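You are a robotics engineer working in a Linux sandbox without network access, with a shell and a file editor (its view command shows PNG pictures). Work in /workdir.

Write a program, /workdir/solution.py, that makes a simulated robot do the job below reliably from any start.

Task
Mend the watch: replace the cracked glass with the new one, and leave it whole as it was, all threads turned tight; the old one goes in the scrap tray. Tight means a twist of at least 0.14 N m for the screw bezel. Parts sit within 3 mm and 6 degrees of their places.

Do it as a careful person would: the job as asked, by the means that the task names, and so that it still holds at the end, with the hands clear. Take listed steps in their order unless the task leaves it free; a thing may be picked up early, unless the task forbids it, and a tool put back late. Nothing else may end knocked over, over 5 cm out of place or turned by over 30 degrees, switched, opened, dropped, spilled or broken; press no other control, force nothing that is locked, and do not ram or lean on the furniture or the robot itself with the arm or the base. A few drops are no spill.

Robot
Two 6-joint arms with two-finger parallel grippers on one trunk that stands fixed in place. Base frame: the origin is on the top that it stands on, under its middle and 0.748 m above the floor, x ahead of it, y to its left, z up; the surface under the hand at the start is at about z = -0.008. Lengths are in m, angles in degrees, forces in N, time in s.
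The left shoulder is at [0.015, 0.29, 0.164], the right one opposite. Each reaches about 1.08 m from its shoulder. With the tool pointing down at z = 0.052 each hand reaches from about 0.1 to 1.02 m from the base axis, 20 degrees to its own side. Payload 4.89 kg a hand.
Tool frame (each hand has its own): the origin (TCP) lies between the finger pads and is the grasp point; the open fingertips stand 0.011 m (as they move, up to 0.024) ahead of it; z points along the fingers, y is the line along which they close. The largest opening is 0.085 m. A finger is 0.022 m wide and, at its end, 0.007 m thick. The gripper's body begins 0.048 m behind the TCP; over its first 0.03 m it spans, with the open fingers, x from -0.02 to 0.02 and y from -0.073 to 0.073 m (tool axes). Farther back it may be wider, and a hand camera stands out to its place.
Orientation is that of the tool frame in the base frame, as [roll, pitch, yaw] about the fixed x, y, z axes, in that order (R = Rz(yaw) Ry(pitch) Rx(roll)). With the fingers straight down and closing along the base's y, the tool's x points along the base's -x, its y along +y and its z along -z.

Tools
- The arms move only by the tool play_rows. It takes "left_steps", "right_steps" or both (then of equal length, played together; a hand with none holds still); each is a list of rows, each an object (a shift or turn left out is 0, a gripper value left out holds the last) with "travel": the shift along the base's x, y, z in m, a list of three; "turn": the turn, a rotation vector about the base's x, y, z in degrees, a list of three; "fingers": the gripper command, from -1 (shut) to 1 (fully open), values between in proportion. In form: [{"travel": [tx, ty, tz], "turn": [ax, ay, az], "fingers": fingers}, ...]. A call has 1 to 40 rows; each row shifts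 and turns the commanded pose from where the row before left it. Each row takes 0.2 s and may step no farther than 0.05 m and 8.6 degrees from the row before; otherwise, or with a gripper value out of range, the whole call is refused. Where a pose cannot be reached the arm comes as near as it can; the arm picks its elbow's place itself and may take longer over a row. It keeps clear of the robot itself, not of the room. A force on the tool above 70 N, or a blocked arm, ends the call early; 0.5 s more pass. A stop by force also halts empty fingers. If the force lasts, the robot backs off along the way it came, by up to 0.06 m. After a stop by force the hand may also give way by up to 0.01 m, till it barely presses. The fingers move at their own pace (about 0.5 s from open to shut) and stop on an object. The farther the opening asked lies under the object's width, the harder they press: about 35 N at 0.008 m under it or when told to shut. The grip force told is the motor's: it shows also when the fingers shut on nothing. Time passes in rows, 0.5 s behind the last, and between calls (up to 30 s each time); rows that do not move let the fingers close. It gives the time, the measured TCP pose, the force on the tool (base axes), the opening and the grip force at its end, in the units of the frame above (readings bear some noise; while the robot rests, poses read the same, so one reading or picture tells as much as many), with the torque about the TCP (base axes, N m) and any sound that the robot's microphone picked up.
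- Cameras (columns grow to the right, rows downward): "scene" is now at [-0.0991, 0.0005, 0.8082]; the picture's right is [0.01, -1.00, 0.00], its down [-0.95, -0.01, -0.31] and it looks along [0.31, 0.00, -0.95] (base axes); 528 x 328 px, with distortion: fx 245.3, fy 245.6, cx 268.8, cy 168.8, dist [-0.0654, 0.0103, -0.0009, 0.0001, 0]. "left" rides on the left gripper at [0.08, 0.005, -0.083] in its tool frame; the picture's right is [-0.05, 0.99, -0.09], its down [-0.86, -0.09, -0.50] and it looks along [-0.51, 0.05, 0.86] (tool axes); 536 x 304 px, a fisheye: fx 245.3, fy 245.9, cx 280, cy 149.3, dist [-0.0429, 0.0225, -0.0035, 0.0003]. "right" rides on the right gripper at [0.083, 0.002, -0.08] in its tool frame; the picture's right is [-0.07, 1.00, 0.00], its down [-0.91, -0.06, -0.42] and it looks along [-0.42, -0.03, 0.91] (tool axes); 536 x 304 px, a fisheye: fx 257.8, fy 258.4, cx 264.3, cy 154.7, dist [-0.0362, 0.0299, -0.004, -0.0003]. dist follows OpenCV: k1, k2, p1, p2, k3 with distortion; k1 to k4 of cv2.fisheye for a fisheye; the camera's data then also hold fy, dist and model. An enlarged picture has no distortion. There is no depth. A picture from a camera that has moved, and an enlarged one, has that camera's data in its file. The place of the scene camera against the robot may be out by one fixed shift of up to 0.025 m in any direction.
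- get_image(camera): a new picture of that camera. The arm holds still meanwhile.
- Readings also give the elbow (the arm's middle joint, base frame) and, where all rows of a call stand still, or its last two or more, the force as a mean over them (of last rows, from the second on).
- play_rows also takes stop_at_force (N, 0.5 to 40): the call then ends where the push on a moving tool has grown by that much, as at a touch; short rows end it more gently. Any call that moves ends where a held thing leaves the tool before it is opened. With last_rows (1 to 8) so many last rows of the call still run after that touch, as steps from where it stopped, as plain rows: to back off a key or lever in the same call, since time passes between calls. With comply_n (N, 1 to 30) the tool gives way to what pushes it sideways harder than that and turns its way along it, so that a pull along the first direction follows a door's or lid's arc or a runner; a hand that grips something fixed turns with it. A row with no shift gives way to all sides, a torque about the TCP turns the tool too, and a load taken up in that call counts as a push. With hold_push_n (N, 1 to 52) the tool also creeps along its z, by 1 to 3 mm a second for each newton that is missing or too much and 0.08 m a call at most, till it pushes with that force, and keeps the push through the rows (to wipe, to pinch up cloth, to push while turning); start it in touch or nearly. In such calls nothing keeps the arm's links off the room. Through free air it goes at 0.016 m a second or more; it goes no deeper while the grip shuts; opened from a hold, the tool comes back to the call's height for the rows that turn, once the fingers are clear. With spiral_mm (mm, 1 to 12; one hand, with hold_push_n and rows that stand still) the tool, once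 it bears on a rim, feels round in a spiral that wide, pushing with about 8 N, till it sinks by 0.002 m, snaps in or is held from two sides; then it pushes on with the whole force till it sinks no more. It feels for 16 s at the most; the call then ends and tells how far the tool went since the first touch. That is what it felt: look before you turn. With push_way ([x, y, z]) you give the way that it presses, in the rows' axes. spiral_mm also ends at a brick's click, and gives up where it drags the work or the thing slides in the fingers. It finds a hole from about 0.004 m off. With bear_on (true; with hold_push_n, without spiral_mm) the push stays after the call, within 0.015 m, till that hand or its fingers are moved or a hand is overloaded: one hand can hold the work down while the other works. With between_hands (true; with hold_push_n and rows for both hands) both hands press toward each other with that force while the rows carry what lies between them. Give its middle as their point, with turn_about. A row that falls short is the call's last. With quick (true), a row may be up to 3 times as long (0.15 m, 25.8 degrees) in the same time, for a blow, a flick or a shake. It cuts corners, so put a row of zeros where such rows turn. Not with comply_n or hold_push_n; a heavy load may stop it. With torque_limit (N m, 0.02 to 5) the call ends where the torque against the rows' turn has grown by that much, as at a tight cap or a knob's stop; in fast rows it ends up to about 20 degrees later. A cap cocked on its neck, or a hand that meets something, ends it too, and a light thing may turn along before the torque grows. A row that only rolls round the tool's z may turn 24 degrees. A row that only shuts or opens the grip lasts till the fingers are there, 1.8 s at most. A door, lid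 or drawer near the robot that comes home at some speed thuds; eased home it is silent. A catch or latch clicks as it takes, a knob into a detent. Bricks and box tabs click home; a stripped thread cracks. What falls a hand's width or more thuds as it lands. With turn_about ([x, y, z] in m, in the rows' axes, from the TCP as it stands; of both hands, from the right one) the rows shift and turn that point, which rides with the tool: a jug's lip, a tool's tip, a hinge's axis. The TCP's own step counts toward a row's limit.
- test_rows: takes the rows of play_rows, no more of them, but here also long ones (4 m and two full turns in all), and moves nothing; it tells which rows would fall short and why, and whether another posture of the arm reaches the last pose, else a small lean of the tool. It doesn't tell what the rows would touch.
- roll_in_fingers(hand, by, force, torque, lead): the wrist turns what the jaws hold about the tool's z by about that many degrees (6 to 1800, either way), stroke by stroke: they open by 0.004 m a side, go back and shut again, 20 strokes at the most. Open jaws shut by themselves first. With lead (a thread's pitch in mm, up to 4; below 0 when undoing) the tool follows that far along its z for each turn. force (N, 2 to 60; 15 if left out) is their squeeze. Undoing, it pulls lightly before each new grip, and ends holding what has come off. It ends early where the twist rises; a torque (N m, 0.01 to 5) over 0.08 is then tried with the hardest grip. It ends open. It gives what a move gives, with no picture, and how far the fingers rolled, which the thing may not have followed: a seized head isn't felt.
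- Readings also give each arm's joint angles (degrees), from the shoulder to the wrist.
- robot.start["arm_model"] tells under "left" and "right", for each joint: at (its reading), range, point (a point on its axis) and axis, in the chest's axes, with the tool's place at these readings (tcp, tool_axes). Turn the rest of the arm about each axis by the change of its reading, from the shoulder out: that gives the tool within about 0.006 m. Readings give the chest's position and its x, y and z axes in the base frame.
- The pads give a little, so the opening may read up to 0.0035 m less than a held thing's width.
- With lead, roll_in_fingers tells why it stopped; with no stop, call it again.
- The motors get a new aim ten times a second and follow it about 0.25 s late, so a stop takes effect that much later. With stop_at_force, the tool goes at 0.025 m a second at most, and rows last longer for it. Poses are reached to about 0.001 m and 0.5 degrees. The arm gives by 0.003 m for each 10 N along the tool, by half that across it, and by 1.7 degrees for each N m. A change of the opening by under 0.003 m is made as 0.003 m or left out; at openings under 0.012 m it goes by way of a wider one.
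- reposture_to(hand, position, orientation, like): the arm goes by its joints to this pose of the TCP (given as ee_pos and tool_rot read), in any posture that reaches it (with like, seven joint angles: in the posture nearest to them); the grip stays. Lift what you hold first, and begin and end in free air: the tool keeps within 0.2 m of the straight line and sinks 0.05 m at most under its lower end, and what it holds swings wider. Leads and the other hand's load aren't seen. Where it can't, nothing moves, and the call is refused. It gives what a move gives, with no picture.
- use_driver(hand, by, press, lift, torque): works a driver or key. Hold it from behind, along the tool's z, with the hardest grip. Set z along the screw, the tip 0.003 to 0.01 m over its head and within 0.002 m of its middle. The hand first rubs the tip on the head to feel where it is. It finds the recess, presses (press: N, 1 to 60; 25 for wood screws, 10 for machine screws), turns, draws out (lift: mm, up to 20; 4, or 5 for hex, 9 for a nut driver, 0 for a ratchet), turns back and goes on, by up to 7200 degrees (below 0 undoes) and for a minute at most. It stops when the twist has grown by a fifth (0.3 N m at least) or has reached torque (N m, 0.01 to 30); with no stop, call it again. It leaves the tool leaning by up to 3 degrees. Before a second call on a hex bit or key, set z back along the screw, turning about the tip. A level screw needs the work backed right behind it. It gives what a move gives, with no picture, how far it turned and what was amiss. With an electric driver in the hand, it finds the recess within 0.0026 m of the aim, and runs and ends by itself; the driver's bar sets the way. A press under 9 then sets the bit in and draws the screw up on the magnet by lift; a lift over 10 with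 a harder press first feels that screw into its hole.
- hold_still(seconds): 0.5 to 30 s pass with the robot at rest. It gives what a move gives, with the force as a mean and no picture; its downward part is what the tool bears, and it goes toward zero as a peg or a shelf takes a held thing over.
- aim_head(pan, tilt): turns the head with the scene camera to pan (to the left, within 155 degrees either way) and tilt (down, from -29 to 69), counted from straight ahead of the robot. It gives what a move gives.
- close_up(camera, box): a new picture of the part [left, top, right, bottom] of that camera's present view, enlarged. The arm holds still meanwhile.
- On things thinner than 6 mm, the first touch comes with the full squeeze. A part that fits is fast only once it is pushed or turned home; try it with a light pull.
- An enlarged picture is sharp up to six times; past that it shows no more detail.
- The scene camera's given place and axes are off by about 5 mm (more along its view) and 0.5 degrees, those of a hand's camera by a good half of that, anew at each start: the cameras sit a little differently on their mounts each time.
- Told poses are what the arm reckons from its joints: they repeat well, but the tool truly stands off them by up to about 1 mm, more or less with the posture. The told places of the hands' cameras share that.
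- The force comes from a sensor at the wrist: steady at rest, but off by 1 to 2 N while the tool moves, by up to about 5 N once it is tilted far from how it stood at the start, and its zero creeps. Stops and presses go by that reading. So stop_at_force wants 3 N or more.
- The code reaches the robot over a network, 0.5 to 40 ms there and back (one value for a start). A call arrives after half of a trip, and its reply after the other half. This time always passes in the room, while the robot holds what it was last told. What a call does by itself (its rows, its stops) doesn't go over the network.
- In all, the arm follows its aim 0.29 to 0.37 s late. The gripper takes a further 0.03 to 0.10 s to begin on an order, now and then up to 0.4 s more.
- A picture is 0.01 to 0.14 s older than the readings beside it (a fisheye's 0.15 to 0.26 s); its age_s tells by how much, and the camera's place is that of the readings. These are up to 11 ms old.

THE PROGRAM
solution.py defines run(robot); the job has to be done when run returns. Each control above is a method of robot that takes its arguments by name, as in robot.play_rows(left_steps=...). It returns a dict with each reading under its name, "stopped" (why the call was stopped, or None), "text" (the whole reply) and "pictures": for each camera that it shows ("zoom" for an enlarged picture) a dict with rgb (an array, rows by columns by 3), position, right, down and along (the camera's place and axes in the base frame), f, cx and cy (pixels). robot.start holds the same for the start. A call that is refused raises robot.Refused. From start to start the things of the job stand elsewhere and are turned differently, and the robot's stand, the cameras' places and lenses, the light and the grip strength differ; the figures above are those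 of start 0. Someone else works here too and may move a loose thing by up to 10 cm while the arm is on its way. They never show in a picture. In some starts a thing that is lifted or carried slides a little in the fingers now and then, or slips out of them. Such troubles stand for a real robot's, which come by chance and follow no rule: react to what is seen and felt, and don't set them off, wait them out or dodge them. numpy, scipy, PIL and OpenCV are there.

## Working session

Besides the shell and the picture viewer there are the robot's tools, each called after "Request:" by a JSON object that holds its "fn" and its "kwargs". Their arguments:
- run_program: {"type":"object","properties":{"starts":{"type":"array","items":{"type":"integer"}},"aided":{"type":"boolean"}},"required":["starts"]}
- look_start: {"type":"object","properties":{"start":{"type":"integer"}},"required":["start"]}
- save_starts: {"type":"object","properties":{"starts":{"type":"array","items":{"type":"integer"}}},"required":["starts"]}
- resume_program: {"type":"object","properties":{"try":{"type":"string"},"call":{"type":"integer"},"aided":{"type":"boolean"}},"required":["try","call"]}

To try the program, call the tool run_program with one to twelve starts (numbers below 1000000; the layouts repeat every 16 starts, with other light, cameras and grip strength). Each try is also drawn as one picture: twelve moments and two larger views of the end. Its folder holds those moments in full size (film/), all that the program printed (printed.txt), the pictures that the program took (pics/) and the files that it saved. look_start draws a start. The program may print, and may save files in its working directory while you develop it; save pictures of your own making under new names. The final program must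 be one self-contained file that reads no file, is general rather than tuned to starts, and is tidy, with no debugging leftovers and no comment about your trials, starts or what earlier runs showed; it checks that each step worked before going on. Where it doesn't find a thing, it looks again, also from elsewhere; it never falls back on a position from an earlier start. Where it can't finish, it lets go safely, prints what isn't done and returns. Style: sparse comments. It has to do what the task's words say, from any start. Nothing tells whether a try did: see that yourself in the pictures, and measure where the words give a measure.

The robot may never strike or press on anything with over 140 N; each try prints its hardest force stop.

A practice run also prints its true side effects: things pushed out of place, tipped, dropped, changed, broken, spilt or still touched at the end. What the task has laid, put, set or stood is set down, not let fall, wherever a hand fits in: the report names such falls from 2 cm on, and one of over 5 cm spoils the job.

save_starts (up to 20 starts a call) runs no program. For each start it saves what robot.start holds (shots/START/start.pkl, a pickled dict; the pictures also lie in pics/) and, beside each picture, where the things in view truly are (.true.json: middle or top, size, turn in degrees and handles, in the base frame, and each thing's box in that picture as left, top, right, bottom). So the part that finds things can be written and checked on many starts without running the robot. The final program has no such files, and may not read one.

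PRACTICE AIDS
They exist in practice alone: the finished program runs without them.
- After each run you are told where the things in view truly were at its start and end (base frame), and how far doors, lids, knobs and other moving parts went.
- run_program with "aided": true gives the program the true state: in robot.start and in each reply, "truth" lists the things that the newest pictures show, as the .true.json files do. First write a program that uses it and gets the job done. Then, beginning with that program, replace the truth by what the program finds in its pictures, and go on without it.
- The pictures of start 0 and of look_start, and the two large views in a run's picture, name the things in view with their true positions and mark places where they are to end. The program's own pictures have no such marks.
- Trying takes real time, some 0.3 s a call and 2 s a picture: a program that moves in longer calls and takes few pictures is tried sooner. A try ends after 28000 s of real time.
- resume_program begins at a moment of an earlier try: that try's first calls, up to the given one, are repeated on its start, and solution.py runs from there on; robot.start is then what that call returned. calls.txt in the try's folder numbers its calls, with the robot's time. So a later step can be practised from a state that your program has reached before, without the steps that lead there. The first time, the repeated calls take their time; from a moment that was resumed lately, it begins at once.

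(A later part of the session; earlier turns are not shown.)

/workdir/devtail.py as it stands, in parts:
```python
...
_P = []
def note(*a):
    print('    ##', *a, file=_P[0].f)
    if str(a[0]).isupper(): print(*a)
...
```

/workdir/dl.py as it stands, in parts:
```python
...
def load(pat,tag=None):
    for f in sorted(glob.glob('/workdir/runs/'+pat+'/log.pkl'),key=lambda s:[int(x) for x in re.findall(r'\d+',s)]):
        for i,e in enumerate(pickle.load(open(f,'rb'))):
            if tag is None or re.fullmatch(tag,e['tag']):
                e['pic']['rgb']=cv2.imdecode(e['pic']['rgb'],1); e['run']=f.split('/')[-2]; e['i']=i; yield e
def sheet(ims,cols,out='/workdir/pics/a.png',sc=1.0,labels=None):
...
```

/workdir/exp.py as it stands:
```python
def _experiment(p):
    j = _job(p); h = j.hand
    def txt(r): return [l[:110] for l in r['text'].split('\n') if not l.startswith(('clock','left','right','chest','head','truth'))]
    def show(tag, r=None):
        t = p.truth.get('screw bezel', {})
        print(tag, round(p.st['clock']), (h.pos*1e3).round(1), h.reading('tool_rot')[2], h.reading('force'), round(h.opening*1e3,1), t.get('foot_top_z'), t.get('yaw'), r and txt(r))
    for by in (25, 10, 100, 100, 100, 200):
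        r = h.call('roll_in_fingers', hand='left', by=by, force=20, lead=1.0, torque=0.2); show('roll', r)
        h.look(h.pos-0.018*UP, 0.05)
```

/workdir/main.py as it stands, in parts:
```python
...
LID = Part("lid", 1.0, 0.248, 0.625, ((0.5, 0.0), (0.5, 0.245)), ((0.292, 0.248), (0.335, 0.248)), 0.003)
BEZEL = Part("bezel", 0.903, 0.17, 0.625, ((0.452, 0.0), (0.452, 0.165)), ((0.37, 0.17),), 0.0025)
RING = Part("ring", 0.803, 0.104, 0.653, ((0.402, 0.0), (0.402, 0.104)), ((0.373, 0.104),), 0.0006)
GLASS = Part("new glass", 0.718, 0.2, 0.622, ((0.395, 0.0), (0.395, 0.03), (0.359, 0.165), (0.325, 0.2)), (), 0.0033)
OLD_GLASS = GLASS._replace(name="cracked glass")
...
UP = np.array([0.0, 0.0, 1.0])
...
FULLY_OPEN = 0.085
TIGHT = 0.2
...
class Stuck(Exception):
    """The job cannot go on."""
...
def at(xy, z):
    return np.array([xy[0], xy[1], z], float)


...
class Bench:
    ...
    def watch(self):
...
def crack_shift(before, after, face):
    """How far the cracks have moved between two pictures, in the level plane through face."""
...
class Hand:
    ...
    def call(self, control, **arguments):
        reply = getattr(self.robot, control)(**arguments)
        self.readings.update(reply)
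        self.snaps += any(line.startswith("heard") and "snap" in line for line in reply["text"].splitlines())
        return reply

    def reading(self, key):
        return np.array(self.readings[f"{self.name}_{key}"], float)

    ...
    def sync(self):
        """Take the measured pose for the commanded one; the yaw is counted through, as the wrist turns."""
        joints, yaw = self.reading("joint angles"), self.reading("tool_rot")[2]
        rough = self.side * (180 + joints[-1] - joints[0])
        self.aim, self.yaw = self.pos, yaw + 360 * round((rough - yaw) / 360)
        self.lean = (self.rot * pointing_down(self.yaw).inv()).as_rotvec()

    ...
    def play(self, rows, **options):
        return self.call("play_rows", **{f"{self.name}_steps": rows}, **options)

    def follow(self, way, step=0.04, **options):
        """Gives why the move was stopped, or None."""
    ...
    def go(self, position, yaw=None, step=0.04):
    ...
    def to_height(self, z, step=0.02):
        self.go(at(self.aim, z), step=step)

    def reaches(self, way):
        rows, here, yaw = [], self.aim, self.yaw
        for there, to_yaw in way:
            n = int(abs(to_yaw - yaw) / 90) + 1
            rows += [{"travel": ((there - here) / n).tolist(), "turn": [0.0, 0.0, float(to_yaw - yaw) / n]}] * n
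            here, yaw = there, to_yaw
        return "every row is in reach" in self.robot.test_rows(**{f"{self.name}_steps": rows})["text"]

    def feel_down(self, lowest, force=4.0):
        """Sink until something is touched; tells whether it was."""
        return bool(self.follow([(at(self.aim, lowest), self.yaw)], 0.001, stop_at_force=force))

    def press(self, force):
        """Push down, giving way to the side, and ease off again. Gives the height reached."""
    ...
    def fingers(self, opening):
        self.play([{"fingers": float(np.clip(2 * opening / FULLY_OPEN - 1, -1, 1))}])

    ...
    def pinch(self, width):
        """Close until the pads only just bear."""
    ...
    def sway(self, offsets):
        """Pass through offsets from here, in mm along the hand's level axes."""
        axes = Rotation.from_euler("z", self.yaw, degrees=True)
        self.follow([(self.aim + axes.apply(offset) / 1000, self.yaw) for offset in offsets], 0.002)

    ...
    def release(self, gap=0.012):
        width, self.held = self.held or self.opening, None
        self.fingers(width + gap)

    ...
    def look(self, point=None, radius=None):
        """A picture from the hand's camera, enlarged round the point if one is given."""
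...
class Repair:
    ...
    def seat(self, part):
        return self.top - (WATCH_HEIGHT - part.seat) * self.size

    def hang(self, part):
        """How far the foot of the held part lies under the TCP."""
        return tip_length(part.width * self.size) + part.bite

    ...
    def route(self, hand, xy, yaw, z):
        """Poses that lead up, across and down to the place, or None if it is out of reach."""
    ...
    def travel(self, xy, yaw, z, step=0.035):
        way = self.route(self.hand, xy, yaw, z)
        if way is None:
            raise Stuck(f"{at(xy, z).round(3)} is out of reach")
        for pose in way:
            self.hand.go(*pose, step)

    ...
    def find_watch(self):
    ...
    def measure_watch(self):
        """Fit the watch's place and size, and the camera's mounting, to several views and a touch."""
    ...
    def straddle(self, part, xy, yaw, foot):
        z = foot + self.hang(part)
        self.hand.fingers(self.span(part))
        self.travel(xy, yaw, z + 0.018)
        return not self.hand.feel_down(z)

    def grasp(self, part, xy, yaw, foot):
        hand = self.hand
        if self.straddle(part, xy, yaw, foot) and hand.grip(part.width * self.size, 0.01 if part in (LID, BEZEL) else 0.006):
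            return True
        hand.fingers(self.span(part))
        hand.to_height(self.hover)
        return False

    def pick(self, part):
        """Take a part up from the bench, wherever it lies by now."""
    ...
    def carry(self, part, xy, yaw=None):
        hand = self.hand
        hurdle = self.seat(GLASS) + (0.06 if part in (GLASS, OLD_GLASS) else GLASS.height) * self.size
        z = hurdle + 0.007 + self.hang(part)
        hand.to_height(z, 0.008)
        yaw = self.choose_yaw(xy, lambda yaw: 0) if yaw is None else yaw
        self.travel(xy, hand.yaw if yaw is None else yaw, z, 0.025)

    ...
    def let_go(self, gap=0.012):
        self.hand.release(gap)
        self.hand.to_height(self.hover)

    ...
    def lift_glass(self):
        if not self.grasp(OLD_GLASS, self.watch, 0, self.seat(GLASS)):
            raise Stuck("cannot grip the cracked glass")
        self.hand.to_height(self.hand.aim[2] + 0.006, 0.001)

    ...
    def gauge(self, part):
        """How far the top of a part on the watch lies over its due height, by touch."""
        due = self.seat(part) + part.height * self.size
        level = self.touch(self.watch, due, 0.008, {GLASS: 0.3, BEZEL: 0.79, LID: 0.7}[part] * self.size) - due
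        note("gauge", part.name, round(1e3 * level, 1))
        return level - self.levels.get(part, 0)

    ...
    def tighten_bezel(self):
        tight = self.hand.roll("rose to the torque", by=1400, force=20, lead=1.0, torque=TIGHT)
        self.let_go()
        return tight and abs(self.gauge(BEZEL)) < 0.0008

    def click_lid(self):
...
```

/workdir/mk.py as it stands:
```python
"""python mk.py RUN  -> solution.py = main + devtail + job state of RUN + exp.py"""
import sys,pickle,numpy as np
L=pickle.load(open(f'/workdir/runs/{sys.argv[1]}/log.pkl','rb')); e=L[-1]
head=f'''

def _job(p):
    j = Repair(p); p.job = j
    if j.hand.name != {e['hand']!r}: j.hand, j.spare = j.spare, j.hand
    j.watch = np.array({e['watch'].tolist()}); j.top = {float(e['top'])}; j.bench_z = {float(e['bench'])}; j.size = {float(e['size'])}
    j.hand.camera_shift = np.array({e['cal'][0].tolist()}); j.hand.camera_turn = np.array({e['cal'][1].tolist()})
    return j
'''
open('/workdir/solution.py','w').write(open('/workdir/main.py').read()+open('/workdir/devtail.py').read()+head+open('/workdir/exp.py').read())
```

View /workdir/pics/a.png

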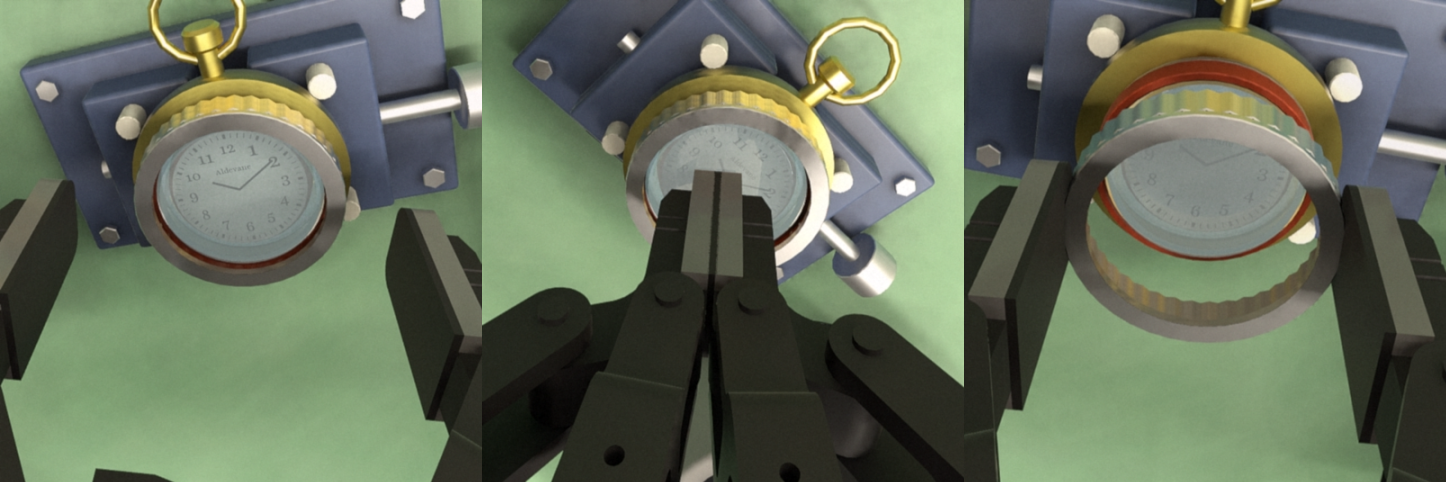

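```bash
cd /workdir && for r in 3 14 10; do grep "lift_ring/straddle play {'stop" runs/035_start$r/trace.txt | head -1 | cut -c1-150; done; python - <<'EOF'
from dl import *
for r in (0,1,3,5,6,8,9,10,12,13,14,15):
    E=list(load(f'035_start{r}','.*lift_ring:zoom'))
    z0=min(e['pos'][2] for e in E)
    print(r,round(E[0]['size'],4),[(int(e['truth']['sealing ring']['yaw']),int((e['truth']['cracked glass']['yaw']-e['truth']['sealing ring']['yaw']+180)%360-180)) for e in E if e['pos'][2]<z0+0.003], E[0]['truth']['sealing ring']['size'],E[0]['truth']['cracked glass']['size'])
EOF
```

```text
133 remove_ring/take_off/lift_ring/straddle play {'stop_at_force': 4.0} t228 l [165.0, 155.8, 49.3] [179.8, 0.0, -0.1] F [-0.5, -0.1, -0.2] Tz 0.01 op
129 remove_ring/take_off/lift_ring/straddle play {'stop_at_force': 4.0} t239 l [178.0, 110.8, 51.1] [-179.7, -0.2, -0.3] F [0.3, -0.1, 0.0] Tz -0.01 o
134 remove_ring/take_off/lift_ring/straddle play {'stop_at_force': 4.0} t244 l [153.7, 125.7, 53.9] [179.6, 0.0, -0.1] F [0.3, -0.3, 0.5] Tz 0.01 op 6
0 0.0561 [(-77, -2)] [0.045, 0.045, 0.006] [0.044, 0.044, 0.011]
1 0.0574 [(-51, 0), (-25, -1), (8, 0), (24, 0), (41, 0), (55, -3)] [0.046, 0.046, 0.006] [0.045, 0.045, 0.011]
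3 0.0554 [(-77, 0), (-40, -1), (-9, -1), (5, -1), (4, -1), (6, 0), (8, -1), (9, -1), (36, -1), (63, 0), (94, 0), (116, -1), (120, 0), (117, 0), (118, 1), (121, 0)] [0.045, 0.045, 0.006] [0.044, 0.044, 0.011]
5 0.0544 [(-79, 0), (-73, 0), (-50, 0)] [0.044, 0.044, 0.006] [0.043, 0.043, 0.011]
6 0.0571 [(-59, 0)] [0.046, 0.046, 0.006] [0.045, 0.045, 0.011]
8 0.0603 [(-49, -2), (-22, 0)] [0.048, 0.048, 0.006] [0.047, 0.047, 0.012]
9 0.0594 [(-74, 0)] [0.048, 0.048, 0.006] [0.047, 0.047, 0.012]
10 0.0579 [(-52, 0), (-31, -1), (-21, 0), (-22, 0), (-21, 0), (8, 0), (34, -1), (66, -1), (103, 0), (135, 0), (157, -1), (158, 0), (178, 0)] [0.047, 0.047, 0.006] [0.046, 0.046, 0.012]
12 0.0545 [(-71, 0), (-68, -2)] [0.044, 0.044, 0.006] [0.043, 0.043, 0.011]
13 0.0555 [(-55, 0), (-26, 0)] [0.044, 0.044, 0.006] [0.044, 0.044, 0.011]
14 0.0615 [(-77, 0), (-74, 0), (-41, -2), (-18, -1), (-15, 0), (-13, -1), (-15, 0), (-13, 0), (-6, -1), (-8, 0), (17, 0), (49, 0), (90, -1), (106, -1), (99, -1), (99, -1)] [0.049, 0.049, 0.006] [0.048, 0.048, 0.012]
15 0.0551 [(-54, 0), (-38, 0), (-25, 0), (-10, 0), (27, 0), (61, 0)] [0.044, 0.044, 0.006] [0.044, 0.044, 0.011]
```

```bash
cd /workdir && python - <<'EOF'
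from dl import *
for r in (1,3,5,8,10,12,13,14,15):
    E=list(load(f'035_start{r}','.*lift_ring:zoom'))
    z0=min(e['pos'][2] for e in E); g0=np.array(E[0]['truth']['cracked glass']['foot_top_z']); r0=np.array(E[0]['truth']['sealing ring']['foot_top_z'])
    f=lambda v:'%d,%d'%tuple((v*1e3).round())
    print(r,' | '.join('h%d R%s G%s'%(round(1e3*(e['pos'][2]-z0)),f(e['truth']['sealing ring']['foot_top_z']-r0),f(e['truth']['cracked glass']['foot_top_z']-g0)) for e in E if e['pos'][2]>z0+0.003))
E=list(load(f'035_start3','.*lift_ring:zoom'))[:6]
sheet([e['pic']['rgb'] for e in E],3,sc=0.9)
EOF
```

```text
1 h6 R5,5 G4,5 | h7 R5,5 G4,5 | h6 R0,0 G0,0 | h14 R0,0 G0,0 | h6 R5,5 G4,5 | h6 R5,5 G5,5 | h6 R5,5 G0,0 | h14 R13,13 G0,0
3 h6 R5,4 G5,4 | h7 R5,5 G5,5 | h6 R4,4 G5,4 | h6 R4,3 G4,3 | h6 R0,0 G0,0 | h14 R0,0 G0,0 | h7 R5,5 G6,5 | h6 R5,5 G5,5 | h6 R5,4 G5,4 | h6 R5,5 G5,4 | h6 R5,5 G5,5 | h7 R5,5 G5,5 | h6 R5,5 G3,5 | h14 R13,13 G11,13 | h6 R0,0 G0,0 | h14 R0,0 G0,0 | h6 R5,5 G5,5 | h6 R5,6 G0,0 | h14 R13,14 G2,8 | h6 R5,5 G6,5
5 h7 R5,5 G5,6 | h6 R5,5 G4,5 | h6 R5,5 G0,0 | h15 R14,14 G0,0
8 h5 R5,5 G4,4 | h6 R6,6 G0,0 | h14 R14,14 G0,0
10 h7 R5,5 G5,5 | h6 R4,5 G3,5 | h6 R4,5 G5,4 | h6 R5,5 G5,5 | h6 R4,4 G5,4 | h6 R5,5 G5,5 | h6 R5,5 G5,5 | h6 R5,5 G3,5 | h6 R4,6 G-1,5 | h6 R5,5 G5,5 | h7 R5,5 G0,5 | h7 R6,6 G5,5 | h6 R5,5 G0,0 | h14 R13,13 G0,0
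12 h6 R5,5 G4,4 | h6 R5,5 G0,0 | h14 R13,13 G0,0
13 h6 R6,6 G5,5 | h7 R6,6 G0,0 | h15 R14,14 G0,0
14 h7 R5,6 G5,5 | h7 R5,5 G5,4 | h6 R0,0 G0,0 | h14 R0,0 G0,0 | h7 R5,5 G4,5 | h6 R4,5 G4,4 | h6 R5,5 G5,4 | h6 R5,5 G5,4 | h6 R5,5 G5,4 | h6 R5,6 G6,5 | h6 R5,5 G5,5 | h6 R5,5 G5,5 | h6 R5,6 G6,5 | h6 R4,5 G5,4 | h6 R5,6 G6,5 | h7 R5,6 G6,5 | h6 R4,4 G4,4
15 h6 R5,5 G2,6 | h6 R5,6 G5,6 | h6 R5,6 G1,5 | h6 R6,6 G5,5 | h6 R6,5 G5,5 | h6 R6,6 G0,0 | h14 R14,14 G0,0
```

View /workdir/pics/a.png

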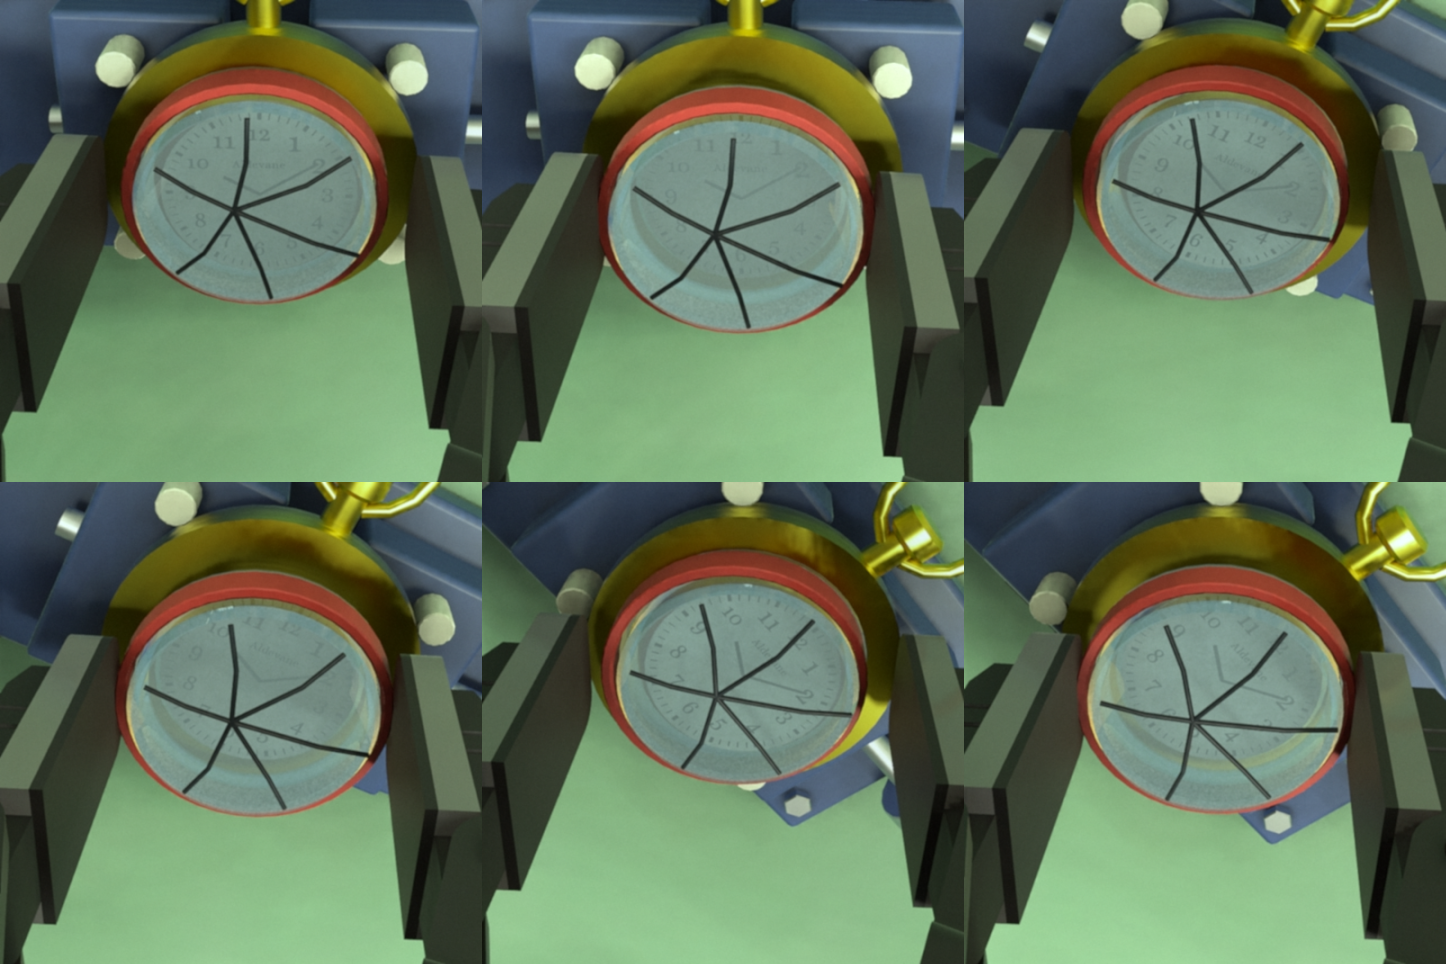

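```bash
cd /workdir && cat > exp_lib.py <<'EOF'
def _kit(p):
    j = _job(p); h = j.hand; w = RING.width * j.size; gw = GLASS.width*j.size
    z = j.seat(RING) + j.hang(RING) + 0.0005
    c = at(j.watch, z); h.go(c, step=0.002); h.fingers(w+0.0073)
    def T(n): return np.array([round(1e3*x) for x in p.truth[n]['foot_top_z']])
    h.look(c, 0.04)
    G0, R0 = T('cracked glass'), T('sealing ring')
    def rel(): return int((p.truth['cracked glass']['yaw']-p.truth['sealing ring']['yaw']+180)%360-180)
    def state():
        h.go(c + 0.005*UP, step=0.002)
        G, R = T('cracked glass')-G0, T('sealing ring')-R0
        return ('n' if R[0] < 2 else 'T' if G[0] > 1 else 'o' if G[1] > 1 else 'F')
    def grip(): h.go(c, step=0.002); h.fingers(w-0.006)
    def rel_at(dz, dx=0): h.go(c+[dx/1e3,0,dz/1e3], step=0.002); h.fingers(w+0.0073); h.go(c, step=0.002)
    def turn(d): return {'turn':[0,0,float(d)]}
    def none(): rel_at(1); grip()
    def drop(): rel_at(5); grip()
    def dropoff(): rel_at(9, 2); grip()
    def nudge(): rel_at(1); h.sway([(0,5.6,0),(0,-5.6,0),(0,0,0)]); grip()
    def hardnudge(): rel_at(1); h.sway([(0,9,0),(0,-9,0),(0,0,0)]); grip()
    def roll(): rel_at(1); h.sway([(-8, 0, 0), (-8, 6.5, 0), (8, 6.5, 0), (8, 0, 0), (0, 0, 0)]); grip()
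    def presstop():
        rel_at(1); h.to_height(z+0.025); h.fingers(0.02); h.feel_down(z); h.press(25); h.to_height(z+0.025); h.fingers(w+0.0073); h.go(c+0.015*UP); grip()
    def gripglass():
        rel_at(1); h.go(c+0.0062*UP, step=0.002); h.fingers(gw-0.006); h.go(c+0.008*UP, step=0.002); h.fingers(w+0.0073); grip()
    def qtwist(): h.go(c+0.0017*UP, step=0.002); h.play([turn(20),{},turn(-20),{}]*4, quick=True)
    def shake(): h.go(c+0.008*UP, step=0.002); h.play([{'travel':[0,0,0.04]},{'travel':[0,0,-0.04]}]*5, quick=True)
    def grind():
        for d in ((4,0),(0,4),(-4,0),(0,-4)):
            o = c+np.array([*d,1.5])/1e3
            h.follow([(o,0),(o,20),(c+0.0015*UP,20),(c+0.0015*UP,0)], 0.002)
    def presstwist(): h.follow([(c-0.008*UP,0),(c-0.008*UP,15),(c+0.0015*UP,15),(c+0.0015*UP,0)], 0.002)
    return locals()
EOF
cat exp_lib.py > exp.py; cat >> exp.py <<'EOF'
def _experiment(p):
    K = _kit(p); h=K['h']
    h.pinch(K['w']); print('pristine', K['state'](), K['rel']())
    for name in ('none','roll','drop','dropoff','nudge','presstop','gripglass','qtwist','shake','grind','presstwist','hardnudge'):
        out=[]
        for k in range(4):
            K[name](); out.append(K['state']()+str(K['rel']()))
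        print(name, *out)
EOF
python mk.py 035_start3
```

```text
(no output)
```

Request:
{"fn": "resume_program", "kwargs": {"try": "035_start3", "call": 133, "aided": true}}

```text
start 3: the program ran to its end; ended at 695 s after 313 calls; force stops 1, the hardest at 70 N; side effects: hunter seal is still touched; picture: runs/038_start3/film.png
truly, at the start (base frame, m): new glass middle [0.274, -0.037, -0.004], turned 148.0 degrees; watch lid middle [0.165, 0.156, 0.031], turned -88.0 degrees; cracked glass middle [0.165, 0.156, 0.03], turned -88.0 degrees; scrap tray top [0.191, -0.131, -0.006], turned -82.0 degrees; leaflet middle [0.524, 0.114, 0.133], turned -73.0 degrees
truly, at the end (base frame, m): new glass middle [0.274, -0.037, -0.004], turned 148.0 degrees; sealing ring middle [0.165, 0.156, 0.034], turned 11.0 degrees; screw bezel middle [0.278, 0.088, -0.005], turned -163.0 degrees; watch lid middle [0.206, 0.024, -0.003], turned -85.0 degrees; cracked glass middle [0.165, 0.156, 0.035], turned 11.0 degrees; scrap tray top [0.191, -0.131, -0.006], turned -82.0 degrees; scrap tray middle [0.191, -0.131, -0.001], turned -82.0 degrees; leaflet middle [0.524, 0.114, 0.133], turned -73.0 degrees; white frame middle [0.3, -0.885, 0.011], turned -88.0 degrees; lens rest middle [0.408, -0.881, 0.0], turned -88.0 degrees; frame rest middle [0.298, -0.885, -0.002], turned -88.0 degrees
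pristine T 0
none T0 T0 T0 F0
roll T0 T0 T0 T-1
drop T0 T0 F1 T0
dropoff T0 T0 T-1 T0
nudge F0 T0 T0 T0
presstop T0 o0 F5 F3
gripglass F2 F2 T1 T0
qtwist T0 T0 T0 T0
shake T0 T0 T0 T0
grind T0 T0 T0 T0
presstwist T0 T0 T0 T0
hardnudge T0 T0 T0 T0
```

```bash
cd /workdir && grep "STOP.*70\|force on the tool" runs/038_start3/trace.txt | cut -c1-250 | head -2; cat exp_lib.py > exp.py; cat >> exp.py <<'EOF'
def _experiment(p):
    K = _kit(p); h=K['h']; c=K['c']; w=K['w']; T=K['T']
    def trial(bite, yaw=0, dx=0, dy=0, sq=0.006):
        o = c + np.array([dx,dy,bite])/1e3
        h.go(o, yaw, step=0.003); h.fingers(w-sq); op=h.opening
        h.go(o+0.005*UP, step=0.002)
        G, R = T('cracked glass')-K['G0'], T('sealing ring')-K['R0']
        s = ('n' if R[0] < 2 else 'T' if G[0] > 1 else 'o' if G[1] > 1 else 'F')+'%d/%.1f/%d'%(K['rel'](), op*1e3, (p.truth['sealing ring']['yaw']-yaw)%90)
        h.go(o+0.001*UP, step=0.002); h.fingers(w+0.0073)
        return s
    for b in (3.5, 2, 0): print('bite', b, *[trial(b, 11*k) for k in range(7)])
    print('dx', *[trial(1, 0, dx=d) for d in (6,-6,9,-9,6,-6)])
    print('dy', *[trial(1, 0, dy=d) for d in (1,-1,2,-2,3,-3)])
EOF
python mk.py 035_start3
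```

```text
228  play  t529 l [165.4, 154.8, 58.3] [179.8, -0.4, -0.1] F [-0.5, -0.6, 3.6] Tz 0.01 op 30.7 0.6 STOP ['stops so far: 1, the hardest at 70 N', 'stopped in row 1 (left hand): the force on the tool passed its limit at 70 N (the readings are from afte
```

Request:
{"fn": "resume_program", "kwargs": {"try": "035_start3", "call": 133, "aided": true}}

```text
start 3: the program ran to its end; ended at 435 s after 176 calls; force stops 3, the hardest at 70 N; side effects: none; picture: runs/039_start3/film.png
truly, at the start (base frame, m): new glass middle [0.274, -0.037, -0.004], turned 148.0 degrees; watch lid middle [0.165, 0.156, 0.031], turned -88.0 degrees; cracked glass middle [0.165, 0.156, 0.03], turned -88.0 degrees; scrap tray top [0.191, -0.131, -0.006], turned -82.0 degrees; leaflet middle [0.524, 0.114, 0.133], turned -73.0 degrees
truly, at the end (base frame, m): new glass middle [0.274, -0.037, -0.004], turned 148.0 degrees; sealing ring middle [0.165, 0.156, 0.029], turned -88.0 degrees; screw bezel middle [0.278, 0.088, -0.005], turned -163.0 degrees; watch lid middle [0.206, 0.024, -0.003], turned -85.0 degrees; cracked glass middle [0.165, 0.156, 0.03], turned -88.0 degrees; scrap tray top [0.191, -0.131, -0.006], turned -82.0 degrees; scrap tray middle [0.191, -0.131, -0.001], turned -82.0 degrees; leaflet middle [0.524, 0.114, 0.133], turned -73.0 degrees; white frame middle [0.3, -0.885, 0.011], turned -88.0 degrees; lens rest middle [0.408, -0.881, 0.0], turned -88.0 degrees; frame rest middle [0.298, -0.885, -0.002], turned -88.0 degrees
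bite 3.5 n0/39.1/3 n0/39.1/79 n0/38.7/68 n0/38.7/56 n2/32.5/45 n0/38.4/35 n0/31.9/24
bite 2 T1/44.3/0 T0/43.7/79 T0/44.3/68 T0/43.7/57 T0/44.3/46 T0/43.7/35 T0/44.3/24
bite 0 F0/44.3/0 T0/43.7/78 o0/44.3/68 F0/43.7/57 o0/44.3/46 T0/44.0/36 T0/44.3/26
dx F0/44.3/2 F0/44.3/2 T0/44.3/3 F0/44.3/3 F0/44.3/3 T0/44.3/4
dy T0/44.3/3 T-1/44.3/3 T0/44.3/2 T0/44.3/3 T0/44.3/3 T0/44.3/2
```

```bash
cd /workdir && cat exp_lib.py > exp.py; cat >> exp.py <<'EOF'
def _experiment(p):
    K = _kit(p); h=K['h']; c=K['c']; w=K['w']; T=K['T']; rng=np.random.default_rng(0)
    def trial(bite=0, yaw=0, dx=0, dy=0, rise=False, twist=0):
        o = c + np.array([dx,dy,bite])/1e3
        h.go(o, yaw, step=0.004); e=(h.pos-c)*1e3
        if rise:
            f = 2*(w-0.006)/FULLY_OPEN-1
            h.play([{'travel':[0,0,0.0004]}]+[{'travel':[0,0,0.0004],'fingers':f}]*6); h.aim = h.aim+0.0028*UP
        else: h.fingers(w-0.006)
        F = h.reading('force')
        h.go(o+0.006*UP, step=0.003)
        G, R = T('cracked glass')-K['G0'], T('sealing ring')-K['R0']
        s = ('n' if R[0] < 2 else 'T' if G[0] > 1 else 'o' if G[1] > 1 else 'F')
        note(s, K['rel'](), e.round(1), F)
        h.go(o+0.001*UP, yaw + twist*(s=='F' and abs(K['rel']())<4), step=0.003); h.fingers(w+0.0073)
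        return s+str(K['rel']())
    print('ctr', *[trial(dy=rng.uniform(-.7,.7)) for k in range(14)])
    print('dx', *[trial(dx=6*(-1)**k, dy=rng.uniform(-.7,.7)) for k in range(14)])
    print('rise', *[trial(-1, dy=rng.uniform(-.7,.7), rise=True) for k in range(14)])
    print('tw', *[trial(dx=6*(-1)**k, dy=rng.uniform(-.7,.7), twist=7) for k in range(10)])
    print('dy', *[trial(dy=d) for d in (1,-1,2,-2,3,-3,1,-1,2,-2)])
EOF
python mk.py 035_start3
```

```text
(no output)
```

Request:
{"fn": "resume_program", "kwargs": {"try": "035_start3", "call": 133, "aided": true}}

```text
start 3: the program ran to its end; ended at 587 s after 315 calls; force stops 0; side effects: none; picture: runs/040_start3/film.png
truly, at the start (base frame, m): new glass middle [0.274, -0.037, -0.004], turned 148.0 degrees; watch lid middle [0.165, 0.156, 0.031], turned -88.0 degrees; cracked glass middle [0.165, 0.156, 0.03], turned -88.0 degrees; scrap tray top [0.191, -0.131, -0.006], turned -82.0 degrees; leaflet middle [0.524, 0.114, 0.133], turned -73.0 degrees
truly, at the end (base frame, m): new glass middle [0.274, -0.037, -0.004], turned 148.0 degrees; sealing ring middle [0.165, 0.156, 0.029], turned -79.0 degrees; screw bezel middle [0.278, 0.088, -0.005], turned -163.0 degrees; watch lid middle [0.206, 0.024, -0.003], turned -85.0 degrees; cracked glass middle [0.165, 0.156, 0.03], turned -88.0 degrees; scrap tray top [0.191, -0.131, -0.006], turned -82.0 degrees; scrap tray middle [0.191, -0.131, -0.001], turned -82.0 degrees; leaflet middle [0.524, 0.114, 0.133], turned -73.0 degrees; white frame middle [0.3, -0.885, 0.011], turned -88.0 degrees; lens rest middle [0.408, -0.881, 0.0], turned -88.0 degrees; frame rest middle [0.298, -0.885, -0.002], turned -88.0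 degrees
T 0 [ 0.7  0.1 -0.3] [-0.3 -0.1 -0.3]
F 0 [-0.  -0.8  0. ] [-0.5  0.2  0. ]
F -1 [-0.1 -0.8 -0.4] [-1.2  0.  -0.2]
F -1 [-0.1 -0.8  0.2] [-0.5 -0.2 -0.4]
T 0 [ 0.2  0.3 -0.1] [-0.1  0.2 -0.3]
T 0 [-0.1  0.4  0.3] [-0.3  0.3  0. ]
F 0 [-0.  -0.1 -0.4] [-0.4 -0.7 -0.4]
T 0 [-0.3  0.1  0.5] [ 0.1  0.3 -0.1]
T -1 [0.6 0.1 0. ] [-0.4  0.8  0. ]
T 0 [ 0.6  0.1 -0.3] [ 0.3 -0.2  0.1]
T 0 [ 0.1  0.2 -0.1] [-0.1  0.1  0. ]
F 0 [-0.3 -0.9  0.2] [ 0.4 -0.2  0.2]
T 0 [ 0.2 -0.   0. ] [-0.3 -0.3 -0.6]
F 0 [-0.2 -0.9  0. ] [-0.2  0.6 -0.3]
ctr T0 F-1 F-1 F-1 T0 T0 F0 T-1 T0 T0 T1 F1 T0 F0
T 0 [ 6.2  0.2 -0.1] [-1.1  0.2 -0.2]
T 0 [-6.  -0.5 -0.1] [-0.1  0.4 -0.7]
T 0 [6.5 0.3 0. ] [-0.3 -0.2  0.2]
T 0 [-6.2  0.4  0.3] [ 0.2  0.2 -0.1]
F 0 [ 6.4 -0.4  0.5] [-0.2  0.2  0. ]
T 0 [-5.4 -0.2  0.2] [0.  0.4 0.2]
F 0 [ 6.6 -0.8  0.1] [-0.7  0.3 -0.7]
T 0 [-6.  -0.1 -0.5] [-0.6  0.3  0. ]
F 0 [6.1 0.4 0.4] [-0.2  0.3 -0.5]
T 0 [-5.7  0.4 -0.2] [ 0.4  0.2 -0.8]
F 0 [ 6.  -0.1 -0.5] [-0.9  0.  -0.7]
T 0 [-5.5 -0.1 -1. ] [ 0.  -0.2  0.2]
T 0 [ 6.1  0.4 -0.2] [-0.3  0.2  0.9]
T 1 [-6.   0.8 -0.8] [ 0.   0.2 -0.2]
dx T0 T0 T0 T0 F0 T0 F0 T0 F0 T0 F0 T1 T0 T0
F 0 [-0.  -0.  -1.3] [-0.7  0.1 -0.8]
F 0 [-0.  -0.  -1.8] [-1.   0.  -0.8]
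T 0 [ 0.1 -0.1 -1.3] [-0.6  0.5 -0.5]
T 0 [-0.3 -0.  -1. ] [-0.5  0.3 -0.4]
F 0 [-0.1 -0.4 -1.3] [-0.1  0.2 -0.4]
T 0 [ 0.7 -0.5 -1.6] [-1.1 -0.1 -0.2]
T 1 [-0.  -0.2 -1. ] [-0.6  0.  -0.6]
T 0 [ 0.4  0.6 -1.4] [-1.  -0.5 -0.8]
T 0 [ 0.3  0.6 -1.2] [ 0.   0.1 -0.3]
F 0 [-0.5 -0.5 -1.1] [-0.8 -0.2  0. ]
T 0 [ 0.3  0.3 -1.1] [-0.5  0.1 -1. ]
T 0 [-0.1 -0.6 -1.5] [-0.5  0.  -0.7]
rise o0 F0 F0 o-1 T0 T0 F0 T1 T0 T0 T0 F0 T0 T0
T 0 [6.1 0.1 0. ] [-1.4  0.   0.1]
F 1 [-6.1 -0.5 -0.2] [ 0.2 -0.2 -0.2]
F -6 [ 6.5 -0.6  0. ] [-0.6  0.  -1. ]
F -3 [-5.6  1.  -0.1] [-0.8  0.2  0.3]
F -7 [ 6.2 -0.2 -0.2] [-0.2  0.1 -0.4]
F -7 [-5.7 -0.  -0.3] [-0.9  0.2 -0.7]
F -9 [ 6.2 -0.7  0.5] [-0.4  0.7  2.4]
F -9 [-5.5  0.4 -0.3] [-0.5 -0.2 -0.6]
F -9 [ 6.7 -0.3  0.1] [-0.5  0.   0.4]
F -8 [-5.7 -0.5 -0.4] [ 0.1  0.7 -0.3]
tw T0 F-6 F-6 F-7 F-7 F-8 F-9 F-9 F-9 F-8
F -6 [-0.5  0.5  0.2] [-0.6  0.2 -0.4]
F -5 [-0.1 -0.6  0.4] [ 0.   0.7 -0.9]
F -4 [-0.   1.7 -0.2] [-1.1 -3.8 -0.5]
F -8 [-0.   0.5 -0.5] [-0.2  0.3 -0.8]
F -9 [ 0.4 -1.4 -1.1] [-0.5  0.2 -0.9]
F -9 [0.4 1.9 0.1] [ 0.1 -0.9 -0.1]
dy F-6 F-4 F-4 o-6 o-8 o-8 F-8 F-9 F-9 o-9
```

```bash
cd /workdir && grep "##" runs/040_start3/trace.txt | head -42 | cut -c8- | paste - - 
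```

```text
T 0 [ 0.7  0.1 -0.3] [-0.3 -0.1 -0.3]	F 0 [-0.  -0.8  0. ] [-0.5  0.2  0. ]
F -1 [-0.1 -0.8 -0.4] [-1.2  0.  -0.2]	F -1 [-0.1 -0.8  0.2] [-0.5 -0.2 -0.4]
T 0 [ 0.2  0.3 -0.1] [-0.1  0.2 -0.3]	T 0 [-0.1  0.4  0.3] [-0.3  0.3  0. ]
F 0 [-0.  -0.1 -0.4] [-0.4 -0.7 -0.4]	T 0 [-0.3  0.1  0.5] [ 0.1  0.3 -0.1]
T -1 [0.6 0.1 0. ] [-0.4  0.8  0. ]	T 0 [ 0.6  0.1 -0.3] [ 0.3 -0.2  0.1]
T 0 [ 0.1  0.2 -0.1] [-0.1  0.1  0. ]	F 0 [-0.3 -0.9  0.2] [ 0.4 -0.2  0.2]
T 0 [ 0.2 -0.   0. ] [-0.3 -0.3 -0.6]	F 0 [-0.2 -0.9  0. ] [-0.2  0.6 -0.3]
T 0 [ 6.2  0.2 -0.1] [-1.1  0.2 -0.2]	T 0 [-6.  -0.5 -0.1] [-0.1  0.4 -0.7]
T 0 [6.5 0.3 0. ] [-0.3 -0.2  0.2]	T 0 [-6.2  0.4  0.3] [ 0.2  0.2 -0.1]
F 0 [ 6.4 -0.4  0.5] [-0.2  0.2  0. ]	T 0 [-5.4 -0.2  0.2] [0.  0.4 0.2]
F 0 [ 6.6 -0.8  0.1] [-0.7  0.3 -0.7]	T 0 [-6.  -0.1 -0.5] [-0.6  0.3  0. ]
F 0 [6.1 0.4 0.4] [-0.2  0.3 -0.5]	T 0 [-5.7  0.4 -0.2] [ 0.4  0.2 -0.8]
F 0 [ 6.  -0.1 -0.5] [-0.9  0.  -0.7]	T 0 [-5.5 -0.1 -1. ] [ 0.  -0.2  0.2]
T 0 [ 6.1  0.4 -0.2] [-0.3  0.2  0.9]	T 1 [-6.   0.8 -0.8] [ 0.   0.2 -0.2]
o 0 [ 0.1 -0.  -1. ] [-0.6 -0.5 -0.7]	F 0 [-0.  -0.  -1.3] [-0.7  0.1 -0.8]
F 0 [-0.  -0.  -1.8] [-1.   0.  -0.8]	o 0 [-0.1  0.2 -0.9] [-0.9 -0.2 -0.6]
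T 0 [ 0.1 -0.1 -1.3] [-0.6  0.5 -0.5]	T 0 [-0.3 -0.  -1. ] [-0.5  0.3 -0.4]
F 0 [-0.1 -0.4 -1.3] [-0.1  0.2 -0.4]	T 0 [ 0.7 -0.5 -1.6] [-1.1 -0.1 -0.2]
T 1 [-0.  -0.2 -1. ] [-0.6  0.  -0.6]	T 0 [ 0.4  0.6 -1.4] [-1.  -0.5 -0.8]
T 0 [ 0.3  0.6 -1.2] [ 0.   0.1 -0.3]	F 0 [-0.5 -0.5 -1.1] [-0.8 -0.2  0. ]
T 0 [ 0.3  0.3 -1.1] [-0.5  0.1 -1. ]	T 0 [-0.1 -0.6 -1.5] [-0.5  0.  -0.7]
```

```bash
cd /workdir && cat > ed.py <<'EOF'
class Ed:
    def __init__(s,f='/workdir/main.py'): s.f=f; s.s=open(f).read()
    def between(s,a,b,new):
        assert s.s.count(a)==1,(a,s.s.count(a))
        i=s.s.index(a); j=s.s.index(b,i) if b else len(s.s); s.s=s.s[:i]+new+s.s[j:]
    def sub(s,a,b):
        assert s.s.count(a)==1,(a,s.s.count(a)); s.s=s.s.replace(a,b)
    def save(s): compile(s.s,s.f,'exec'); open(s.f,'w').write(s.s)
EOF
python - <<'EOF'
from ed import Ed
e=Ed()
e.between("    def roll(self, until","    def release(","")
e.between("    def sway(self, offsets)","    def release(","")
e.between("    def pinch(self, width)","    def release(","")
e.between("    def unscrew_bezel(self):","    def lift_glass(self):",'''    def turn_bezel(self, until, **options):
        """Turn the bezel, gripping it anew for each spell, until the robot gives this reason to stop."""
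        hand = self.hand
        for _ in range(8):
            if not self.grasp(BEZEL, self.watch, hand.yaw, self.seat(BEZEL)):
                raise Slipped
            stopped = hand.call("roll_in_fingers", hand=hand.name, **options)["stopped"]
            hand.sync()
            if until in str(stopped):
                return
            hand.held = None
        raise Stuck("the bezel turns without end")

    def unscrew_bezel(self):
        self.turn_bezel("come off", by=-720, force=30, lead=-1.0)
        self.hand.to_height(self.hand.aim[2] + 0.007, 0.002)

    def lift_ring(self):
        """A ring pushed against the glass clings to it, so lift only while the cracks stay put."""
        hand = self.hand
        face = at(self.watch, self.seat(GLASS) + GLASS.height * self.size)
        for aside in (0, -0.8, 0.8, -0.3, 0.4, -1.2, 1.2) * 4:
            if not self.straddle(RING, self.watch + [0, aside / 1000], 0, self.seat(RING)):
                raise Slipped
            low, before = hand.aim, hand.look(face, 0.035)
            if not hand.grip(RING.width * self.size, 0.006):
                raise Slipped
            hand.follow([(low + 0.0015 * UP, 0), (low + 0.0015 * UP, 10)], 0.001)
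            for lift in (0.007, 0.017):
                hand.go(low + lift * UP, step=0.0015)
                shift = crack_shift(before, hand.look(face, 0.035), face)
                note("shift", round(1e3 * shift, 1))
                if shift > 0.0017:
                    hand.feel_down(low[2] + 0.001)
                    hand.release()
                    break
            else:
                return
        raise Stuck("the ring does not come off the glass")

''')
e.between("    def tighten_bezel(self):","    def click_lid(self):",'''    def tighten_bezel(self):
        self.hand.release()
        self.turn_bezel("rose to the torque", by=540, force=20, lead=1.0, torque=TIGHT)
        self.let_go()
        return abs(self.gauge(BEZEL)) < 0.0008

''')
e.sub('''[0, 0, 0.001 + 0.00018 * force]}] * 2)''','''[0, 0, 0.00018 * force]}] * 2)''')
e.save()
EOF
cat > exp.py <<'EOF'
def _views(self, tag):
    h = self.hand; w = self.watch
    for k, (xy, z, yaw) in enumerate((((0.22,0),0.28,0), (w+[0.03,0],0.17,0), ((0.2,w[1]+0.1*h.side),0.15,40), ((0.2,w[1]-0.13*h.side),0.15,-20), (w+[0.06,0],0.17,170))):
        if not self.route(h, xy, h.side*yaw, z): note('noview', k); continue
        self.travel(xy, h.side*yaw, z)
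        if k == 0: h.fingers(0.02); h.look(); _P[0].log[-1]['tag'] = tag+'w'
        h.look(at(w, self.bench_z+0.02), 0.14); _P[0].log[-1]['tag'] = tag+str(k)
def _experiment(p):
    j = Repair(p); j.find_watch(); j.measure_watch(); h = j.hand
    rng = np.random.default_rng(int(j.watch[0]*1e7)); a0 = rng.uniform(0, 6.28)
    _views(j, 'v0_')
    for k, (part, get) in enumerate(((LID, j.pull_lid), (BEZEL, j.unscrew_bezel), (RING, j.lift_ring), (OLD_GLASS, j.lift_glass), (GLASS, lambda: j.pick(GLASS)))):
        j.travel(j.watch, 0, j.hover)
        get(); j.carry(part, j.watch)
        a = a0 + k*2.513; u = np.array([np.cos(a), np.sin(a), 0]); d = rng.uniform(0.012, 0.06)
        if h.reaches([(h.aim+u*(d+0.02), h.yaw)]):
            f = 2*(h.opening+0.008)/FULLY_OPEN-1; h.held = None
            h.go(h.aim+u*(d-0.012))
            h.play([{'travel': (u*0.015).tolist()}, {'travel': (u*0.015).tolist(), 'fingers': f}]); h.sync()
        else:
            h.go(h.aim+u*0.012); h.release()
        h.to_height(j.hover+0.02)
        _views(j, 'v%d_' % (k+1))
        t = p.truth[{'lid':'watch lid','bezel':'screw bezel','ring':'sealing ring'}.get(part.name, part.name)]
        print(part.name[:3], round(d*1e3), ((np.array(t['centre'])-at(j.watch,j.bench_z))*1e3).round().astype(int), t['tilt'], end='; ')
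EOF
cat main.py devtail.py exp.py > solution.py
```

```text
(no output)
```

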